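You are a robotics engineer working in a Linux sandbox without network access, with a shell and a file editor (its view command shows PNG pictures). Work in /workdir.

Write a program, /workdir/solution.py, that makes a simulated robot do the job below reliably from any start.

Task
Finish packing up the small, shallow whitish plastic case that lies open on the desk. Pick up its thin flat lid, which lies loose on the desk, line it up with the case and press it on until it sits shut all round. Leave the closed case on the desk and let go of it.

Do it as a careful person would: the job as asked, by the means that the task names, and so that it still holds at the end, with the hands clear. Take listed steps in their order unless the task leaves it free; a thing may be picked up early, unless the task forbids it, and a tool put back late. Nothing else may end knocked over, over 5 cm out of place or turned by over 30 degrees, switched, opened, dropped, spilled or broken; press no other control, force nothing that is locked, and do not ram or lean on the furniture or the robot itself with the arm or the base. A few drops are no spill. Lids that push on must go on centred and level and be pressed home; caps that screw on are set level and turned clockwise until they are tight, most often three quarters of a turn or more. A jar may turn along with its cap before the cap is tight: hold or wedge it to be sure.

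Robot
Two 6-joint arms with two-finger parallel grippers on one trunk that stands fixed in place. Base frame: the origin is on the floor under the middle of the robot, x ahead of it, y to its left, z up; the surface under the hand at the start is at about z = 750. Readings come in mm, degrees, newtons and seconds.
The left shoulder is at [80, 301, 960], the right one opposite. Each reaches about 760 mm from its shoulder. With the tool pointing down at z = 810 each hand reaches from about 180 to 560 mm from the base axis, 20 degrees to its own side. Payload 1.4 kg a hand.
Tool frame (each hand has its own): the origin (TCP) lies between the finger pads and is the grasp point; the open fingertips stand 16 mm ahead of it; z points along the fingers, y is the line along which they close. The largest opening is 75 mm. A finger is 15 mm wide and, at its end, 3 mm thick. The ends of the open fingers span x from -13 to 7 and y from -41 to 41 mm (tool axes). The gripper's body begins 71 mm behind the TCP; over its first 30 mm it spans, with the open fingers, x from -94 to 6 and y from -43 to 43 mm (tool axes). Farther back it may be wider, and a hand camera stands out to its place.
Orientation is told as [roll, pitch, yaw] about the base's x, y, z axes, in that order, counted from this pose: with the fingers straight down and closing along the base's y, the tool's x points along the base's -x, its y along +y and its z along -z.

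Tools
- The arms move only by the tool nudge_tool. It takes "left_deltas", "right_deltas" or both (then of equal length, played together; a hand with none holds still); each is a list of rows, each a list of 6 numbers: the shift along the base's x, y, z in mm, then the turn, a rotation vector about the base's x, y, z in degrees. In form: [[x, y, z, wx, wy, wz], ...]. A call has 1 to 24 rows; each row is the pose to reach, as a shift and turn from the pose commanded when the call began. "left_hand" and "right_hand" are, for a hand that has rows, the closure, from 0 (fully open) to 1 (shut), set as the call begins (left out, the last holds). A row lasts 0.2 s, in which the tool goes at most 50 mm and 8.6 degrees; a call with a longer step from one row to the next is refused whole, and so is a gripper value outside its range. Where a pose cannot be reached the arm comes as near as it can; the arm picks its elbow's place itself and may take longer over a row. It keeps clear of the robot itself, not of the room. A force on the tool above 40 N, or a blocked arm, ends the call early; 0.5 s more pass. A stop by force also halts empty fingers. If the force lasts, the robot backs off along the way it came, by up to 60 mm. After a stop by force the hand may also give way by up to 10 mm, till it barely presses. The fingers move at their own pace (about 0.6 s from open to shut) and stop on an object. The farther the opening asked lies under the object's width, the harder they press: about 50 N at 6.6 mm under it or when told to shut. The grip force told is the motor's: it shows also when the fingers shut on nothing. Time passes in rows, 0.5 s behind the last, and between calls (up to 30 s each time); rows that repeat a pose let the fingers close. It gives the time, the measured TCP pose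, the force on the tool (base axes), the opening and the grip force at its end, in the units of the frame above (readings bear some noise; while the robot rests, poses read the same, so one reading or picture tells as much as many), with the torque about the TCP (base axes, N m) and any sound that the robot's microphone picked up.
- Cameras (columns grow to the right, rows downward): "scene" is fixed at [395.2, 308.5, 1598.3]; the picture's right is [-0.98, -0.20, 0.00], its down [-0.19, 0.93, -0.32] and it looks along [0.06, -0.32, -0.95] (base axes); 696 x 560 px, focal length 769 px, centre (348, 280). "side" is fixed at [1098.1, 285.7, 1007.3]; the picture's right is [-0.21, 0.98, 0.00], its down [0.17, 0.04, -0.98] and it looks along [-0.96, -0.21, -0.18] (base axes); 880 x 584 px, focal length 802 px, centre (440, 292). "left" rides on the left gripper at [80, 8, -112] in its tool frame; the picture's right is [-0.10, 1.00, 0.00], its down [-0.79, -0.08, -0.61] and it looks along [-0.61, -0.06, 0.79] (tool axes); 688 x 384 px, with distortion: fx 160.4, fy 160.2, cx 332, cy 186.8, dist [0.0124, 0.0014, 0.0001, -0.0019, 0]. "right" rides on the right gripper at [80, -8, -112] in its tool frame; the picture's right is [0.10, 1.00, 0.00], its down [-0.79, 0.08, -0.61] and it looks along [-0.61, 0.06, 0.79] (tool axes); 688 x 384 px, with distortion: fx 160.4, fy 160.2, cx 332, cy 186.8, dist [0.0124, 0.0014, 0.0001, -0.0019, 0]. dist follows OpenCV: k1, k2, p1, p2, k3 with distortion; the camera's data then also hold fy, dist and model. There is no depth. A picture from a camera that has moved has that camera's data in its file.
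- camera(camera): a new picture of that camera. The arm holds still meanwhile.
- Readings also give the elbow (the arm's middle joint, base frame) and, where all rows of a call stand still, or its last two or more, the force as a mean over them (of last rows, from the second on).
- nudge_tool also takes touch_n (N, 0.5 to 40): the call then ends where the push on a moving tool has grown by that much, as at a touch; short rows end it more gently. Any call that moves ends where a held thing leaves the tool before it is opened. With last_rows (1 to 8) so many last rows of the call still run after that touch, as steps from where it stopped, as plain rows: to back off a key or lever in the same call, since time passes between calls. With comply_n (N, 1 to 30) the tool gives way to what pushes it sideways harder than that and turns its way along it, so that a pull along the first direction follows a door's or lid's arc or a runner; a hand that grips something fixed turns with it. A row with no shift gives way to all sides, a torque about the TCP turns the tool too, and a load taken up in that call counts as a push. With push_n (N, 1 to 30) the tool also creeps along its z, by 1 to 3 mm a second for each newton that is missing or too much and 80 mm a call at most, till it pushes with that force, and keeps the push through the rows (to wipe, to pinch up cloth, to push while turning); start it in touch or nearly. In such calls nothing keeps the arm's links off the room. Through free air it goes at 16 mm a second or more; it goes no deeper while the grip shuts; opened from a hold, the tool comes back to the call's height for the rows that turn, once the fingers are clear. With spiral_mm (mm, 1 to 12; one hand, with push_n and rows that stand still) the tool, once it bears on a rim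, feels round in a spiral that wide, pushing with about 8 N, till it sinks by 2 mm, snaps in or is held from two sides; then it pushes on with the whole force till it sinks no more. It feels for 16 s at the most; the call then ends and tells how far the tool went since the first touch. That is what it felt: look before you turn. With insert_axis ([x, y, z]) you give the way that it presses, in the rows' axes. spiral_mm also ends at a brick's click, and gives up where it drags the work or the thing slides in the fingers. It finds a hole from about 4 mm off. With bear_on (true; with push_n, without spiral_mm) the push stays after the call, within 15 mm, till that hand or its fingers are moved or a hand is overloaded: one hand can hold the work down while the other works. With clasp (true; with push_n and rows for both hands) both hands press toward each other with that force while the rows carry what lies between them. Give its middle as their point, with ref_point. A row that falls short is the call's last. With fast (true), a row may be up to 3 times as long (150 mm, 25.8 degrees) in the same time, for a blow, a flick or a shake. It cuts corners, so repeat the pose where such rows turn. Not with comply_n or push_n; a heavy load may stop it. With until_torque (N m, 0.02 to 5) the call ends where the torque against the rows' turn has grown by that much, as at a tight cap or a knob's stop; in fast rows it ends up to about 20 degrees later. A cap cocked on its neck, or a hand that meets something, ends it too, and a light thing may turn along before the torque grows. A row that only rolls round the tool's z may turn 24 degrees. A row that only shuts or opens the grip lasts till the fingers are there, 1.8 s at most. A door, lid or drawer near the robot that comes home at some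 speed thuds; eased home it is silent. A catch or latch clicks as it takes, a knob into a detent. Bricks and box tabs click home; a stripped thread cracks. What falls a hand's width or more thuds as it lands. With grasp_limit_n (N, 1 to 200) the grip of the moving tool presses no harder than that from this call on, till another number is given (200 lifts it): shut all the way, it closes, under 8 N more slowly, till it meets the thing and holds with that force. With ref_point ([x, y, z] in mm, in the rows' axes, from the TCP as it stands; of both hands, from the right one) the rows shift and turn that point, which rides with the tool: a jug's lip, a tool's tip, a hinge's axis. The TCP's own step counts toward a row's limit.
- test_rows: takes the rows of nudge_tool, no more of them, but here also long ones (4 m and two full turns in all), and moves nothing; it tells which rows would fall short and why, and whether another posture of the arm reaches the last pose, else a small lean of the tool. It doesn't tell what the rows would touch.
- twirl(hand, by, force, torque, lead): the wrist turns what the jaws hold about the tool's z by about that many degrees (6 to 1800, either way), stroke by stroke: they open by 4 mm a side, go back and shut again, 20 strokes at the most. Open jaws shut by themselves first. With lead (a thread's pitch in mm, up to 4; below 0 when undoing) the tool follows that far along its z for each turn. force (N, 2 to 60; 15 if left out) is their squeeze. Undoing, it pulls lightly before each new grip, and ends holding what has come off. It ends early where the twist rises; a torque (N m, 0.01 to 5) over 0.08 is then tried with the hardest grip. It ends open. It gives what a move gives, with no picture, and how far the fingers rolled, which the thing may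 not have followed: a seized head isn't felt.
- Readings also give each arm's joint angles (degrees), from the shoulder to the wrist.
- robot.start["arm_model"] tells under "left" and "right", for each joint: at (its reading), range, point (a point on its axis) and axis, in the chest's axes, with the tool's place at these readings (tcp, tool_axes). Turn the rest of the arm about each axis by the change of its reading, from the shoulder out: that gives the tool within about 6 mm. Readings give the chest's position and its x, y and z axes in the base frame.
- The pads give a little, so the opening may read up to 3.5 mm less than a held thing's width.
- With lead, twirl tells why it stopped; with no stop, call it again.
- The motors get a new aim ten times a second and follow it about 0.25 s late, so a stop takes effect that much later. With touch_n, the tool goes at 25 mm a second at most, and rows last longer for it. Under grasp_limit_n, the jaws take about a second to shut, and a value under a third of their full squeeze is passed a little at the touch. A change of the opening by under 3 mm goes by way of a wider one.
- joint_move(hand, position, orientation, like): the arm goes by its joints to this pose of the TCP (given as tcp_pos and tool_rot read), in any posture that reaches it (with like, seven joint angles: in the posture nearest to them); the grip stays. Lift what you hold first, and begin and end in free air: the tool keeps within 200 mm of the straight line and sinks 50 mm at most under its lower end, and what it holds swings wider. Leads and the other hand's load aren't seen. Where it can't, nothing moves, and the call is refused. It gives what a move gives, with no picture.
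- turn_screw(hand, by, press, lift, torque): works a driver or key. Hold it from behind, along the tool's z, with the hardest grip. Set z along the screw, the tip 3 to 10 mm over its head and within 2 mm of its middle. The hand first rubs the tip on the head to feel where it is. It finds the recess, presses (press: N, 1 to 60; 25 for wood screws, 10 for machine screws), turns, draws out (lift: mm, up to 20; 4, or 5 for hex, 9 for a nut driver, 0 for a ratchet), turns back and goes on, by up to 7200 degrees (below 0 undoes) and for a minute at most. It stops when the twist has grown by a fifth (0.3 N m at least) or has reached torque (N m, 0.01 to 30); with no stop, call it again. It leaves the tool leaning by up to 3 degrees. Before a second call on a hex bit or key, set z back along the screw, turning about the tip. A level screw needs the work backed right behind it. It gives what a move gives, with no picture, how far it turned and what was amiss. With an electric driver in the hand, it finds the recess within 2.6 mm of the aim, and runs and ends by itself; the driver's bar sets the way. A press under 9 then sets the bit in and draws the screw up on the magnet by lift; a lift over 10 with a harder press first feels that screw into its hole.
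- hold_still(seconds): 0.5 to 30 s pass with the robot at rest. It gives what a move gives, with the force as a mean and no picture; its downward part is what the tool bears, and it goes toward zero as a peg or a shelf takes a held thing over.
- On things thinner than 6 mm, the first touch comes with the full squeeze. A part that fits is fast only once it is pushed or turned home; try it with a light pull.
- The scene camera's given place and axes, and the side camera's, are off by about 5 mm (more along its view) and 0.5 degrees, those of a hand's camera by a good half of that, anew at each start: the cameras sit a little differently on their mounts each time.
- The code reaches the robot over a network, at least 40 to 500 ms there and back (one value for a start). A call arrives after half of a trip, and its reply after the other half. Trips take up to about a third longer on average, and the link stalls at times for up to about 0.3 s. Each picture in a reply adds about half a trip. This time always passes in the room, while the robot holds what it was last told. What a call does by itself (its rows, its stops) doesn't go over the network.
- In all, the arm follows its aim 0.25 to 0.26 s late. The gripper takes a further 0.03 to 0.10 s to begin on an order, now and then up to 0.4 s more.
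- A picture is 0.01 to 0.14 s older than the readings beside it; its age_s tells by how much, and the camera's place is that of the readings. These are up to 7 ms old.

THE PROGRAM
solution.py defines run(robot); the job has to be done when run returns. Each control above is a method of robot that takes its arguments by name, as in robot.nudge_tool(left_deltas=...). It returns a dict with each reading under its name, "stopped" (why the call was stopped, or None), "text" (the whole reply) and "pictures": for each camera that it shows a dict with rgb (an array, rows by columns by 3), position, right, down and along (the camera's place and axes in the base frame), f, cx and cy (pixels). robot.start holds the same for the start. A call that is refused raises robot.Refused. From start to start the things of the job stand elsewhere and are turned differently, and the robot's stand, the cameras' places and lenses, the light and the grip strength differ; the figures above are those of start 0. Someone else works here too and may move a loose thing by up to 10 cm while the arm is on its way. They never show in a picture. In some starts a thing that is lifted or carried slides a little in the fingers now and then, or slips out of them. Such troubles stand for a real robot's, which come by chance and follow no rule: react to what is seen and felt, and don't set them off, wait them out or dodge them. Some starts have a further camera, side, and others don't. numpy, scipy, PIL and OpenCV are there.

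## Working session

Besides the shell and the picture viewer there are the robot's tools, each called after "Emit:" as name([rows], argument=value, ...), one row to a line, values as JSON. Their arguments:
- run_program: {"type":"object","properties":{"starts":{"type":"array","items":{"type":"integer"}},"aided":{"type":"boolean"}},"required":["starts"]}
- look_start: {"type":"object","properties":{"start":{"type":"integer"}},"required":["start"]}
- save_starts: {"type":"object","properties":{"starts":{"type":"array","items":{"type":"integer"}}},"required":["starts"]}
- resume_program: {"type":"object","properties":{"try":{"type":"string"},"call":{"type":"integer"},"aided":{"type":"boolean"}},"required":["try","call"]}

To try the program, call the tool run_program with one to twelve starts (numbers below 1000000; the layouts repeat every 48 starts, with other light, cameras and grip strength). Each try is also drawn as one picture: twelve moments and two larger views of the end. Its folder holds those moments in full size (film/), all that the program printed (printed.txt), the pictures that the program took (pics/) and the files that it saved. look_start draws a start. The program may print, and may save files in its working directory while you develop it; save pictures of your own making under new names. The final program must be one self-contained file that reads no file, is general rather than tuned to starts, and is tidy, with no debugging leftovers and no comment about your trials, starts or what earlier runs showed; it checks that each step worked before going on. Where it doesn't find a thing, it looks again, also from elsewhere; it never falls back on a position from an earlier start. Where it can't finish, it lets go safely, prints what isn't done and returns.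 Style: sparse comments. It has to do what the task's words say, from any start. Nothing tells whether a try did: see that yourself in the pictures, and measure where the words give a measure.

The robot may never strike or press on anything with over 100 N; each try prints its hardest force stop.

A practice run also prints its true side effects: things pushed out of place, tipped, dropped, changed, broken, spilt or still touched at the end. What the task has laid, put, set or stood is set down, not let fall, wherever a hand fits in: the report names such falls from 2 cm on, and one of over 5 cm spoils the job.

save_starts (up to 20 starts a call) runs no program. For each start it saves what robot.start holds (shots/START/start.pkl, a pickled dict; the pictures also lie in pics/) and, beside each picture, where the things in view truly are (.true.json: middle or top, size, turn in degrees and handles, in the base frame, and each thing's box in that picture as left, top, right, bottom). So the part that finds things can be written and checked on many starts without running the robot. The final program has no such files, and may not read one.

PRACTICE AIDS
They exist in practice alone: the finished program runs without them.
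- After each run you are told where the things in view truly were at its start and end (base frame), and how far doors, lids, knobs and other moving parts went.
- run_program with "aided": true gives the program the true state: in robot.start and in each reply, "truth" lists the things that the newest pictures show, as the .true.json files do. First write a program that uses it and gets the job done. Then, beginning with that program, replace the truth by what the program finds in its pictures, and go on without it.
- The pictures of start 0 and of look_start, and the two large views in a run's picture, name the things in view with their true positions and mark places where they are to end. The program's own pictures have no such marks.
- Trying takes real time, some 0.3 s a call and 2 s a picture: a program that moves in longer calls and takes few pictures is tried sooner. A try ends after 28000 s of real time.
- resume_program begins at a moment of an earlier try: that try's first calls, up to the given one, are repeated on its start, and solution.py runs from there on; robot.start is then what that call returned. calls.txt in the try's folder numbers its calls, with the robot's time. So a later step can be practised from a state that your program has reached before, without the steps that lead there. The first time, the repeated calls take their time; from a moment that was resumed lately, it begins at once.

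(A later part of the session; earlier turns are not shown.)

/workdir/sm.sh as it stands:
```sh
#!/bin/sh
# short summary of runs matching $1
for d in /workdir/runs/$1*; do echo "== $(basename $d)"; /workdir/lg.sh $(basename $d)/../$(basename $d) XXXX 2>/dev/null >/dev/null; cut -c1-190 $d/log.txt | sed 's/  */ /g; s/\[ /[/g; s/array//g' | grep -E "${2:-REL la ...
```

```bash
cd /workdir && sed -n 1,330p p3.py
```

```text
# ---------------------------------------------------------------- planning

# quarter: quarter turns from the thing's length to the way the hand faces; ahead: fingertips past its middle
Grip = namedtuple("Grip", "arm quarter tilt ahead")
Load = namedtuple("Load", "shape origin grip held")
LID_TILTS = np.arange(6.0, 27, 2)
CARRY_TILTS = np.arange(6.0, 46, 3)
STEEPEST = 48.0
FARTHEST_CARRY = 262.0
CARRY_HEIGHT = 42.0
CLEAR_HEIGHT = DESK + 48
DRAG_LENGTH = 64.0
# tilt, roll and how far past the thing's middle the fingertips come down
DRAG_LEANS = [(12, 0, 0), (28, 0, 3), (44, 0, 6), (49, 0, 6), (52, 30, 6), (56, 45, 6), (56, 45, 0), (60, 65, 0),
              (62, 90, 0), (66, 90, -8)]
# distance and inward azimuth from a shoulder, and the hand's tilt
SEARCH_POINTS = [(400, 45, 20), (400, 15, 20), (510, 8, 20), (615, 8, 42), (615, 22, 42), (510, 32, 20)]
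LOOSE_FIT = [15, 15, 12, 3, 3, 8]
CAMERA = np.array([80.0, 0.0, -112.0]) - TIP


def facing(thing, quarter):
    return thing @ pose(w=vec(0, 0, 90 * quarter))


def holding(thing, grip):
    return facing(thing, grip.quarter) @ pose(vec(grip.ahead, 0, 0)) @ aim(0, grip.tilt)


def handier(thing, grip):
    """The thing's pose or the one half a turn from it, whichever suits the grip."""
    return min((thing, facing(thing, 2)), key=lambda T: grip.arm.askew(holding(T, grip)))


def thickness(shape, grip):
    return shape.length if grip.quarter % 2 else shape.width


def approach_opening(shape, grip):
    return min(WIDEST, thickness(shape, grip) + 22)


def can_grip(thing, grip, margin):
    hand = holding(thing, grip)
    return grip.arm.reaches(raised(hand, -8), margin) & grip.arm.reaches(raised(hand, 60), margin / 2)


def can_seat(case, grip, margin):
    return grip.arm.reaches(holding(case, grip._replace(ahead=8)), margin, 70)


def refit(thing, grip, goal):
    """The grip, leaning further if the thing or its goal turns out to lie farther off."""
    every = grip._replace(tilt=np.minimum(grip.tilt + np.arange(11), STEEPEST))
    reaching = can_grip(thing, every, 5)
    if not reaching.any():
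        raise Setback("the planned grip does not reach")
    serving = reaching & can_seat(goal, every, 12) & (every.tilt <= grip.tilt + 6)
    return grip._replace(tilt=every.tilt[(serving if serving.any() else reaching).argmax()])


def strain(arm, hand):
    askew = arm.askew(hand)
    return 0.08 * askew + 1.5 * np.maximum(0, askew - 70) + 3 * arm.failures


def crowding(desk, hand, opening, ignored):
    """Grows where the low parts of the hand would come near other things."""
    y = opening / 2
    points = apply(hand, np.array([[0, y, 0], [0, -y, 0], [0, y + 5, -30], [0, -y - 5, -30], CAMERA]))
    lacking = np.maximum(0, [12, 12, 16, 16, 32] - desk.distance(points, ignored, False))
    return (lacking * np.clip((DESK + 62 - points[..., 2]) / 18, 0, 2)).sum(-1)


def grip_crowding(desk, shape, thing, grip):
    return crowding(desk, raised(holding(thing, grip), -shape.height), approach_opening(shape, grip), [shape])


def grips(arms, desk, shape, thing, tilts, margin):
    """Every way to take the thing, each with its cost."""
    found = []
    for arm in arms:
        for quarter in range(4):
            ahead = -np.clip(tilts - 36, 0, 12) * (0.5 if quarter % 2 else 1)
            every = Grip(arm, quarter, tilts, ahead)
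            costs = tilts + strain(arm, holding(thing, every)) + grip_crowding(desk, shape, thing, every)
            costs += 15 * (shape == LID and quarter % 2)
            found += [(costs[i], Grip(arm, quarter, tilts[i], ahead[i]))
                      for i in np.flatnonzero(can_grip(thing, every, margin))]
    return sorted(found, key=lambda f: f[0])


def direct_grip(desk, lid_grips, case, margin):
    """The best grip on the lid that also serves to seat it where the case stands, with its cost."""
    options = []
    for cost, grip in lid_grips if desk.distance(place(case), desk.things, True) > 40 else ():
        for flip in (0, 2):
            there = grip._replace(quarter=grip.quarter + flip)
            if can_seat(case, there, margin):
                hand = holding(case, there)
                options.append((cost + strain(grip.arm, hand)
                                + crowding(desk, hand, approach_opening(LID, grip), desk.things), grip))
    return min(options, key=lambda o: o[0], default=(np.inf, None))


def best_move(desk, shape, carry_grips, users, anchors, slack):
    """The grip and the free spot with which to bring a thing where one of the users' grips works well."""
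    thing = desk.things[shape]
    other = desk.things[LID if shape == CASE else CASE]
    spots = lying(shape, *grid(np.arange(300, 700, 15), np.arange(-300, 320, 15)).T, 0)
    room = desk.distance(place(spots), desk.things, True)
    farthest = np.max([apart(spots, anchor) for anchor in anchors], 0)
    keep = (room > 50 - slack / 2) & (apart(spots, other) > 85 - slack) & (farthest < FARTHEST_CARRY + slack)
    spots, room, farthest = spots[keep], room[keep], farthest[keep]
    if not len(spots):
        return None
    way = place(thing) + np.linspace(0, 1, 12)[:, None, None] * (place(spots) - place(thing))
    base = (0.03 * apart(spots, thing) + 0.04 * apart(spots, other) + 0.2 * np.maximum(0, 75 - room)
            + 0.2 * np.maximum(0, farthest - FARTHEST_CARRY + 40)
            + 0.5 * np.maximum(0, 40 - desk.distance(way, [shape], False)).mean(0))
    skews = np.arange(-40.0, 41, 20)[:, None]
    options = []
    for use_cost, user in users:
        goals = spots @ pose(w=vec(0, 0, user.arm.bearing(spots) + skews - 90 * user.quarter))
        useful = can_seat(goals, user, 25 - slack / 2)
        useful &= apart(goals, thing) + np.abs(wrap(heading(goals) - heading(thing), 180)) > 20
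        goals, costs = goals[useful], (use_cost + base + 0.08 * np.abs(skews))[useful]
        for carry_cost, grip in carry_grips if len(goals) else ():
            for goal in (goals, facing(goals, 2)):
                total = (costs + 0.7 * carry_cost + 0.03 * np.abs(wrap(heading(goal) - heading(thing)))
                         + 0.6 * strain(grip.arm, holding(goal, grip)) + grip_crowding(desk, shape, goal, grip))
                total[~can_grip(goal, grip, 15)] = np.inf
                options.append((total.min(), grip, goal[total.argmin()]))
    cost, grip, goal = min(options, key=lambda o: o[0], default=(np.inf, None, None))
    log("  cost", shape.name, round(cost, 1))  #D
    return None if np.isinf(cost) else (grip, goal)


def poker(arm):
    """A function that gives the hand's pose for setting the shut fingertips on a thing. Its lean only ever grows."""
    leans = list(DRAG_LEANS)

    def poke(thing):
        while leans:
            tilt, roll, ahead = leans[0]
            hand = arm.outward(pose(place(thing)) @ aim(arm.bearing(thing), tilt, roll), ahead)
            if arm.reaches(hand, 3 if tilt > 40 else 35):
                return hand
            leans.pop(0)
        raise Setback("the part is out of reach")

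    return poke


def best_drag(arms, desk, shape):
    """The arm and the shift with which to draw a thing nearer, clear of other things."""
    thing, options = desk.things[shape], []
    for arm in arms:
        try:
            hand = raised(poker(arm)(thing), -shape.height)
        except Setback:
            continue
        shifts = place(pose(w=vec(0, 0, arm.bearing(thing) + np.arange(-70, 71, 10))) @ pose([-DRAG_LENGTH, 0, 0]))
        way = pose(np.linspace(0, 1, 7)[:, None, None] * shifts)
        ends = way[4] @ thing
        costs = (np.min([apart(ends, pose(other.pivots[0])) for other in arms], 0)
                 + np.interp(slope(hand @ FINGERS_DOWN), [0, 49, 66], [0, 10, 80])
                 + crowding(desk, way @ hand, 0, [shape]).max(0) + 3 * arm.failures
                 + 2 * np.maximum(0, 50 - desk.distance(place(way[2:6] @ thing), [shape], True)).max(0))
        options.append((costs.min(), arm, pose(shifts[costs.argmin()])))
    if not options:
        raise Setback(f"the {shape.name} is out of reach")
    return min(options, key=lambda o: o[0])[1:]


def safe_stroke(case, bearing):
    """How far fingers that bear on the near rim can draw the case without tipping it over."""
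    across = np.radians(bearing - heading(case))
    return 10 + 0.5 / max(abs(np.cos(across)) / CASE.length, abs(np.sin(across)) / CASE.width)


def next_aim(misses):
    """Where on the rim to aim the lid, given where it was aimed and where it landed without snapping in."""
    spots = grid(np.arange(-5, 5.1, 0.5), np.arange(-3, 3.1, 0.5))
    likelihood = np.exp(-((spots / [2.2, 1.2]) ** 2).sum(1))
    drift = np.zeros(2)
    for aimed, landed in misses:
        likelihood *= 1 - 0.85 * np.exp(-((spots - landed) ** 4).sum(1) / 16)
        drift += (landed - aimed) / (len(misses) + 0.7)
    return spots[likelihood.argmax()] - np.clip(drift, -3, 3)


def downhill(T, distance):
    way = T[:3, 2] * [1, 1, 0]
    return pose(distance * way / np.linalg.norm(way))


def leanest(options, each):
    """The cheapest few options for each arm and quarter."""
    counts = {}
    for option in options:
        counts.setdefault(option[1][:2], []).append(option)
    return [option for group in counts.values() for option in group[:4 * each:4]]


# ---------------------------------------------------------------- finding things with a hand's camera

def spot(view, shape, about):
    """The pose of the thing if it shows beyond doubt anywhere round about, else None."""
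    rough = [f for z in (0, -12, 12) for f in view.sweep(shape, raised(flat(shape, about), z), 160, count=2)]
    for merit, T in sorted(rough, key=lambda f: -f[0])[:4]:
        T, quality = view.fit(shape, T, LOOSE_FIT)
        if (merit > 0.6 and quality > 0.82 and slope(T) < 12 and abs(place(T)[2] - DESK - shape.height) < 35
                and view.pale(T) and view.unevenness(T) < (0.3 if shape.wall else 0.03)):
            return flat(shape, T)
    return None


def sight(arm, view, shape, guess, radius):
    """The pose of a thing that lies on the desk near the guess, or None."""
    across = arm.hand[:3, 1]
    fits = [view.fit(shape, guess, LOOSE_FIT)]
    for heights, pitches, rolls, extra in (([-9, 0, 9], [-4, 0, 4], [0], 0), ([-16, -8, 0, 8, 16], [-6, 0, 6], [-6, 0, 6], 15)):
        frames = [moved(guess, np.r_[UP * z, across * pitch + np.cross(UP, across) * roll])
                  for z, pitch, roll in grid(heights, pitches, rolls)]
        rough = view.sweeps(shape, frames, radius + extra)
        fits += [view.fit(shape, T, LOOSE_FIT, flat(shape, T)) for _, T in rough[:2]]
        plausible = [(q, T) for T, q in fits if arm.believes(shape, T) and view.pale(T)]
        quality, seen = max(plausible, default=(0, guess), key=lambda f: f[0] - 0.005 * slope(f[1]))
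        if not all(view.pale(T) for T, q in fits if q > 0.7): log("   !! NOT PALE")  #D
        log("  sight", shape.name, "rough", round(rough[0][0], 2), "q", round(quality, 2), place(seen), turn(seen))  #D
        if rough[0][0] > 0.7 and quality > 0.9:
            break
    return seen if quality > (0.55 if rough[0][0] > 0.55 else 0.7) else None


def sight_on_pile(view, guess):
    """The pose of a lid that rests on the case or leans against it, or None."""
    leans = [(0, 0, 0), (20, 0, 0), (-20, 0, 0), (0, 12, 0), (0, -12, 0)]
    frames = [flat(LID, guess) @ pose(UP * z, lean) for z in (0, 7, 14) for lean in leans]
    rough = [guess] + [T for _, T in view.sweeps(LID, frames, 35, range(-20, 21, 5))[:3]]
    seen, quality = max((view.fit(LID, T, [15, 15, 12, 6, 6, 8]) for T in rough), key=lambda f: f[1])
    log("  sight pile", round(quality, 2), place(seen), turn(seen))  #D
    return seen if quality > 0.7 and slope(seen) < 45 else None


# ---------------------------------------------------------------- the job

class Job:
    def __init__(self, robot):
        self.link = Link(robot)
        self.arms = [Arm(self.link, side) for side in ("left", "right")]
        self.load = None
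        self.last_lid = None
        self.desk = None
        self.origins = {}
        self.dragged = []
        self.moves = 0
        self.vain_searches = 0
        self.margin = 15.0

    def survey(self):
        for arm in self.arms:
            arm.park()
        view = View(self.link.call("camera", camera="scene")["pictures"]["scene"])
        things = view.things(lying(LID, 560, 50, 0), 330)
        log("survey", {s.name: np.r_[place(T), heading(T)] for s, T in things.items()})  #D
        return view, things

    def search(self, things):
        """Looks over the desk with the hands' cameras for what the scene picture does not show."""
        things = dict(things)
        for arm, inward in zip(self.arms, (-1, 1)):
            for distance, azimuth, tilt in SEARCH_POINTS:
                azimuth = inward * (azimuth + 6 * self.vain_searches)
                above = pose([*arm.pivots[0, :2], DESK + 100], UP * azimuth) @ pose([distance, 0, 0])
                if len(things) == 2 or not arm.reaches(above @ aim(0, tilt), -20):
                    continue
                arm.travel(above @ aim(0, tilt), opening=WIDEST)
                view = arm.view()
                for shape in (LID, CASE):
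                    if shape not in things and (seen := spot(view, shape, arm.outward(above, 30))) is not None:
                        things[shape] = seen
            arm.park()
        log("search", {s.name: np.r_[place(T), heading(T)] for s, T in things.items()})  #D
        if len(things) < 2:
            self.vain_searches += 1
            raise Setback("the lid or the case is not in sight")
        return things

    def locate(self, arm, view, shape, guess):
        seen = sight(arm, view, shape, guess, 30)
        if seen is None and (rough := spot(view, shape, guess)) is not None:
            rough = facing(rough, 2 * round(wrap(heading(guess) - heading(rough)) / 180))
            seen = sight(arm, view, shape, flat(shape, rough), 15)
        return None if seen is None else arm.learn(shape, seen)

    def hover(self, arm, shape, thing, goal, heights, opening, piled=False):
        """Comes down over a thing in steps, looking before each. goal gives the hand's pose from the thing's."""
        expected = thing
        arm.travel(raised(goal(thing), heights[-1]), opening=opening)
        level, misses = 2, 0
        for _ in range(12):
            seen = sight_on_pile(arm.view(), thing) if piled else self.locate(arm, arm.view(), shape, thing)
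            if seen is None and misses < 2:
                level, misses = 2 if level == 1 else 1, misses + 1
                arm.guide(raised(goal(thing), heights[level]), pace=12)
                continue
            if seen is None or apart(seen, expected) > 45:
                arm.failures += 1
                raise Setback(f"the {shape.name} is not where it was")
            thing = seen
            off = between(arm.hand, goal(thing))
            miss = np.hypot(*off[:2]) + abs(off[5])
            log("  off", off, "level", level)  #D
            if level == 0 and miss < 7:
                return thing
            if miss < 25:
                level = max(0, level - 1)
            arm.guide(raised(goal(thing), heights[level]), pace=12)
        raise Setback(f"the hand does not settle over the {shape.name}")

    def pick(self, shape, thing, grip, goal):
        """Takes the thing from the desk. Returns its goal as the hand's camera has it."""
        arm, expected = grip.arm, thing

        def shifted(T):
            return pose(place(T) - place(expected)) @ goal
```

```bash
cd /workdir && sed -n 330,700p p3.py; cat dev.py; cat land.sh
```

```text
            return pose(place(T) - place(expected)) @ goal

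        heights = [14, 32, 60] if grip.tilt < 32 else [30, 50, 80]
        thing = self.hover(arm, shape, thing, lambda T: holding(T, refit(T, grip, shifted(T))), heights,
                           approach_opening(shape, grip))
        grip = refit(thing, grip, shifted(thing))
        height = arm.touch_down(raised(holding(thing, grip), -shape.height))
        log("  down", between(holding(thing, grip), arm.hand), "tilt", grip.tilt)  #D
        if height > 9:
            raise Setback(f"the fingers did not get down beside the {shape.name}")
        self.grasp(shape, thing, grip, thing)
        return shifted(thing)

    def grasp(self, shape, thing, grip, origin):
        arm = grip.arm
        self.load = Load(shape, origin, grip, np.linalg.inv(arm.hand) @ thing)
        arm.set_fingers(0, grasp_limit_n=15 if shape.wall else 25)
        self.check_grip()
        self.carry(raised(arm.hand, DESK + CARRY_HEIGHT - place(thing)[2]), pace=8)

    def drag(self, shape, arm, shift):
        """Draws a thing that no grip reaches nearer, with the shut fingertips on its floor or top."""
        poke = poker(arm)
        thing = self.hover(arm, shape, self.desk.things[shape], poke, [25, 45, 70], 0)
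        floor = raised(poke(thing), shape.wall - shape.height if shape.wall else 0)
        height = arm.touch_down(floor)
        log("  down", between(floor, arm.hand), round(slope(floor @ FINGERS_DOWN)))  #D
        dbg_side(self)  #D
        if height > shape.height + 4:
            raise Setback(f"the fingers did not get down on the {shape.name}")
        if shape.wall and slope(floor @ FINGERS_DOWN) > 50:
            stuck = sum(apart(self.desk.things[shape], earlier) < 8 for earlier in self.dragged)
            shift = pose(place(shift) * min(1, (safe_stroke(thing, arm.bearing(thing)) + 8 * stuck) / DRAG_LENGTH))
            self.dragged.append(self.desk.things[shape])
        arm.guide(shift @ raised(arm.hand, -np.clip(height, 1, 5)), pace=5, push=3)
        dbg_side(self)  #D
        arm.guide(raised(arm.hand, 40))
        if shape.wall and sight(arm, arm.view(), shape, shift @ thing, 35) is None:
            # The case may stand on its wall: a stroke back that passes over a flat case tips it onto its floor.
            log("RIGHTING")  #D
            back = raised(floor, 24)
            front = pose(place(shift) * (1 + 30 / np.linalg.norm(place(shift)))) @ back
            arm.guide(raised(front, 16), front, back, pace=6)
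            dbg_side(self)  #D
            arm.guide(raised(arm.hand, 30))

    def untangle(self, things):
        """Takes a lid off the case's rim, or draws one off that leans on it. Tells whether the lid lay so."""
        (_, origin, grip, held), lid = self.last_lid
        arm, poke = grip.arm, poker(grip.arm)

        def takeable(T):
            return slope(T) < 10 and arm.reaches(flat(LID, T) @ np.linalg.inv(held), 5)

        def goal(T):
            if takeable(T):
                return pose(place(T), UP * heading(T)) @ np.linalg.inv(held)
            return poke(T if slope(T) < 10 else downhill(T, 7) @ T)

        try:
            lid = self.hover(arm, LID, handier(things.get(LID, lid), grip), goal, [24, 42, 72],
                             approach_opening(LID, grip), piled=True)
        except Setback:
            lid = None
        if lid is None or slope(lid) < 10 and place(lid)[2] < DESK + CASE.height - 1:
            arm.park()
            return False
        if takeable(lid):
            arm.guide(goal(lid), pace=4)
            log("  down", between(goal(lid), arm.hand))  #D
            self.grasp(LID, lid, grip, origin)
            self.close(flat(CASE, lid))
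        else:
            arm.set_fingers(0)
            arm.touch_down(goal(lid))
            log("  down poke", between(goal(lid), arm.hand))  #D
            dbg_side(self)  #D
            away = downhill(lid, 30) @ arm.hand if slope(lid) > 10 else arm.outward(arm.hand, -50)
            arm.guide(raised(away, -4), pace=5, push=3)
            dbg_side(self)  #D
            arm.guide(raised(arm.hand, 40))
        return True

    def check_grip(self):
        shape, _, grip, _ = self.load
        if not -4 < grip.arm.read("opening") - thickness(shape, grip) < (12 if shape.wall else 1.5):
            raise Setback(f"the {shape.name} is not properly in the fingers")

    def carry(self, *targets, pace=12):
        self.load.grip.arm.guide(*targets, pace=pace)
        self.check_grip()

    def convey(self, *targets):
        """Carries the load across the desk: low, but high enough to clear what lies in the way."""
        start = self.load.grip.arm.hand
        points = apply(line([start, *targets], 10), np.array([[0, 0, 0], CAMERA]))
        if ((self.desk.distance(points, self.desk.things, False) < 50) & (points[..., 2] < DESK + 65)).any():
            log("  high way")  #D
            self.carry(raised(start, max(0, CLEAR_HEIGHT - place(start)[2])), pace=8)
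            targets = [raised(T, max(0, CLEAR_HEIGHT - place(T)[2])) for T in targets]
        self.carry(*targets)

    def release(self):
        shape, _, grip, held = self.load
        if shape == LID:
            self.last_lid = self.load, flat(LID, grip.arm.hand @ held)
        grip.arm.set_fingers(approach_opening(shape, grip))
        self.load = None
        grip.arm.guide(raised(grip.arm.hand, 40))

    def set_down(self, goal):
        shape, _, grip, _ = self.load
        hand = raised(holding(goal, grip), -shape.height)
        self.convey(raised(hand, CARRY_HEIGHT - shape.height))
        self.carry(raised(hand, 12), pace=8)
        grip.arm.touch_down(hand)
        self.release()

    def lid_in_hand(self, view, held, firm=False):
        """The lid's pose in the hand, seen anew since it may slide there."""
        hand = self.load.grip.arm.hand
        before = hand @ held
        frames = [moved(before, np.r_[UP * z, hand[:3, 1] * t]) for z, t in grid([-4, 0, 4], range(-20, 21, 5))]
        _, rough = view.sweeps(LID, frames, 14, [0])[0]
        seen, quality = view.fit(LID, before, [0.3] * 6 if firm else [2, 2, 0.8, 1, 1, 1.5])
        other, other_quality = view.fit(LID, rough, [2, 2, 2, 1.5, 1.5, 1.5])
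        if other_quality > quality + 0.15:
            seen, quality = other, other_quality
        log("  held q", round(quality, 2), round(other_quality, 2), between(before, seen))  #D
        if quality < 0.4:
            raise Setback("the lid does not show clearly in the fingers")
        held = np.linalg.inv(hand) @ seen
        self.load.held[1, 3] = held[1, 3]  # the true middle between the fingers
        return held

    def covers(self, held):
        """Outlines of the lid and of the fingers, which hide the case."""
        arm = self.load.grip.arm
        y = arm.read("opening") / 2
        fingers = [vec([0, 0, 0, 0, -30], [y, y + 4, y + 22, y, y], [2, 2, -55, -55, -20]) * [1, s, 1] for s in (1, -1)]
        return [apply(arm.hand @ held, corners(LID))] + [apply(arm.hand, finger) for finger in fingers]

    def lead_in(self, held, case, side, aimed):
        """Brings the lid level onto the rim, from one side and looking on the way.

        Returns the lid's pose in the hand, the case's pose, and whether the lid was set down."""
        grip = self.load.grip
        arm = grip.arm

        def hand_for(aside, gap, outward=0):
            lid = facing(case, grip.quarter) @ pose([aimed[0], aimed[1] + side * aside, LID.height + gap])
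            return arm.outward(facing(lid, -grip.quarter) @ np.linalg.inv(held), outward)

        clear, before = thickness(CASE, grip) + 24, case
        for aside in (clear, clear + 30, -clear - 15, None):
            if aside is None:
                raise Setback("the case is not where it was")
            outward = next((d for d in (0, -10, -20) if arm.reaches(hand_for(aside * 1.1, 26, d), 8)), None)
            if outward is not None:
                self.convey(hand_for(aside * 1.1, 26, outward), hand_for(aside, 26, outward))
                view = arm.view()
                held = self.lid_in_hand(view, held)
                seen = self.locate(arm, view, CASE, case)
                if seen is not None:
                    case, side = seen, side * np.sign(aside)
                    break
        if not arm.reaches(hand_for(0, 0), 4):
            raise Setback("the case is out of reach for this grip on the lid")
        if apart(case, before) > 15:
            return held, case, False
        spread = [1.5, 1] if grip.quarter % 2 else [1, 1.5]
        for aside, gap, outward, least in ((20, 18, 6, 0.45), (3, 12, 7, 0.25)):
            self.carry(hand_for(aside, gap, outward), pace=8)
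            view = arm.view()
            held = self.lid_in_hand(view, held, firm=True)
            seen, quality = view.fit(CASE, case, [*spread, 0.3, 0.3, 0.3, 0.7], covers=self.covers(held),
                                     reaches=(4, 2, 1))
            log("  case q", round(quality, 2), between(case, seen))  #D
            if quality < least:
                return held, case, False
            if quality > 0.45:
                case = seen
            dbg_rel(self, "hover", facing(case, grip.quarter), facing(arm.hand @ held, grip.quarter))  #D
        arm.guide(hand_for(0, 4), pace=4)
        dbg_rel(self, "low", facing(case, grip.quarter), facing(arm.hand @ held, grip.quarter), True)  #D
        arm.guide(hand_for(0, -4), pace=4, push=2)
        dbg_rel(self, "land", facing(case, grip.quarter), facing(arm.hand @ held, grip.quarter), True)  #D
        return held, case, True

    def press(self, arm):
        touching = arm.reading
        for force in (8, 14, 20):
            arm.push_down(touching, force)
            if self.link.snapped:
                break
        log("SNAP", self.link.snapped, force)  #D
        arm.push_down(touching, 2)

    def close(self, case):
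        _, origin, grip, held = self.load
        arm = grip.arm
        sides = np.array([1, -1])
        spots = facing(case, grip.quarter) @ pose(vec(0, sides * (thickness(CASE, grip) + 24), 0))
        room = self.desk.distance(place(spots), self.desk.things, False)
        side = sides[np.argmax(np.minimum(room, 45) - 0.1 * apart(spots, origin))]
        misses = []
        for _ in range(10):
            aimed = next_aim(misses)
            held, case, landed = self.lead_in(held, case, side, aimed)
            if landed:
                x, y, z = place(np.linalg.inv(facing(case, grip.quarter)) @ arm.hand @ held)
                self.press(arm)
                dbg_rel(self, "after", facing(case, grip.quarter), facing(arm.hand @ held, grip.quarter), True)  #D
                if self.link.snapped:
                    return self.release()
                # A case seen too high or too low is also seen too near or too far.
                misses.append((aimed, np.array([x + 0.75 * (z - LID.height + 1.2), y])))
                log("  ahead", misses[-1], next_aim(misses))  #D
            self.carry(raised(arm.hand, max(0, place(case)[2] + 30 - place(arm.hand @ held)[2])), pace=8)
        raise Setback("the lid did not snap in")

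    def bring(self, shape, users, margin, slack):
        """Moves a thing to where one of the users' grips can work with it. Tells whether there was a way."""
        thing = self.desk.things[shape]
        carry_grips = grips(self.arms, self.desk, shape, thing, CARRY_TILTS, margin)
        if not carry_grips:
            log("drag", shape.name)  #D
            self.drag(shape, *best_drag(self.arms, self.desk, shape))
            return True
        anchors = [thing, self.origins[LID], self.origins[shape]]
        plan = best_move(self.desk, shape, leanest(carry_grips, 1), users, anchors, slack)
        if plan:
            log("relocate", shape.name, plan[0].arm.side, np.array(plan[0][1:]), place(plan[1]), heading(plan[1]))  #D
            self.set_down(self.pick(shape, thing, *plan))
            self.moves += 1
        return bool(plan)

    def step(self, view, things):
        """Closes the case if one arm reaches both parts well; else moves one of them to that end."""
        if self.last_lid and (len(things) < 2 or apart(*things.values()) < 50) and self.untangle(things):
            return
        if len(things) < 2:
            things = self.search(things)
        desk = self.desk = DeskMap(view, things)
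        lid, case = things[LID], things[CASE]
        self.origins = {**things, **self.origins}
        near = apart(case, self.origins[LID]) < FARTHEST_CARRY + 18
        for margin, slack in ((self.margin, 0), (10, 16)):
            lid_grips = grips(self.arms, desk, LID, lid, LID_TILTS, margin)
            cost, grip = direct_grip(desk, lid_grips, case, margin)
            handy = near and cost < 30 + 18 * self.moves
            if not handy and self.bring(CASE, leanest(lid_grips, 3), margin, slack):
                return
            if grip and (near or slack):
                log("direct", grip.arm.side, np.array(grip[1:]), round(cost))  #D
                return self.close(self.pick(LID, lid, grip, handier(case, grip)))
        usual = [(tilt + 15 * quarter, Grip(arm, quarter, tilt, 0))
                 for arm in self.arms for quarter in (0, 1) for tilt in (10, 17, 24)]
        seating = [(cost, grip) for cost, grip in usual if near and direct_grip(desk, [(0, grip)], case, 20)[1]]
        for shape, users in ((LID, seating), (CASE, usual), (LID, usual)):
            if users and any(self.bring(shape, users, 10, slack) for slack in (0, 16)):
                return
        raise Setback("there is no place to work at")

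    def put_back(self):
        """Lays what the hand still holds where it was, and opens the hand."""
        if self.load is None:
            return
        _, origin, grip, _ = self.load
        try:
            self.check_grip()
            self.carry(raised(grip.arm.hand, max(0, DESK + 30 - place(grip.arm.hand)[2])), pace=8)
            self.set_down(origin)
        except Setback:
            if self.load:
                self.release()


def run(robot):
    job = Job(robot)
    for rounds_left in range(19, -1, -1):
        try:
            job.put_back()
            view, things = job.survey()
            if job.link.snapped and CASE not in things:
                print("The case is shut.")
                return
            job.link.snapped = False
            if not rounds_left or job.vain_searches == 3:
                break
            job.step(view, things)
        except Setback as setback:
            print(f"Setback: {setback}.")
            log("SETBACK", setback)  #D
            job.margin = min(job.margin + 5, 30)
    print("Not done: the lid is not pressed onto the case.")


import pickle as _pk
np.set_printoptions(precision=1, suppress=True, linewidth=200)
_LF = open("log.txt", "w"); _PICS = []
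def log(*a): print(*a, file=_LF, flush=True)
def dbg_call(name, arguments, state):
    if name == "camera":
        _PICS.append((len(_PICS), arguments["camera"], {k: v for k, v in state.items() if k != "text"})); log(f"   [pic {len(_PICS)-1} {arguments['camera']} t{state['time']}]")
    extra = [l for l in state["text"].split("\n") if name != "camera" and (not l.startswith(("left_", "right_", "time", "chest", "stops so")) and "allow a turn" not in l)]
    if extra: log("   !!", extra)
_MOV = []
def dbg_arm(a):
    _MOV.append((a.side, a.link.state['time'], a.inverse(a.command)[0], a.inverse(a.reading)[0], a.read('joint angles')))
    log(f"   {a.side[0]} t{a.link.state['time']}", place(a.hand), "lag", between(a.command, a.reading), "Fz", a.read("force")[2], "op", a.read("opening"))
def dbg_rel(job, tag, case, lid, look=False):
    rel = np.linalg.inv(case) @ lid; s = ""
    if "truth" in job.link.robot.start:
        if look: job.load.grip.arm.view()
        t = {x["name"]: x for x in job.link.state.get("truth", [])}
        l, c = t.get("plastic case lid"), t.get("small plastic case")
        if l and c: s = f"TRUE {case[:3,:3].T @ (np.array(l['centre']) - c['centre']) - UP * 8.5} yaw {wrap(l['yaw'] - c['yaw'], 180):.0f} tilt {l['tilt']} case {np.array(c['centre'], int)}"
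    log("  REL", tag, place(rel) - UP * 5, turn(rel), s)
def dbg_side(job):
    cam = "side" if "side" in job.link.robot.start["pictures"] else "scene"
    job.link.call("camera", camera=cam)
    log("  TRUTH", [(x["centre"], x["yaw"], x["tilt"]) for x in job.link.state.get("truth", []) if "case" in x["name"]])
_run = run
def run(robot):
    try: _run(robot)
    finally: _pk.dump(_PICS, open("pics.pkl", "wb")); _pk.dump(_MOV, open("mov.pkl", "wb"))
#!/bin/sh
/workdir/sm.sh $1 'REL land|SNAP|direct|SETB|^drag|^reloc' | grep -v '^SNAP False' | cut -c1-100 | sed 's/ case \[.*//' | awk '/^==/{printf "\n%s ",$2;next}/^drag/{printf "D ";next}/^reloc/{printf "R%s ",substr($2,1,1);next}/SETB/{printf "X ";next}/^direct/{printf "%s%s%s ",$2,$3,$4;next}/SNAP/{printf " S%s",$3;next}{sub(/REL land/,"");sub(/\] \[[^]]*\] TRUE/,"] T");sub(/yaw.*/,"");printf "|%s",$0}' | cut -c1-260; echo
```

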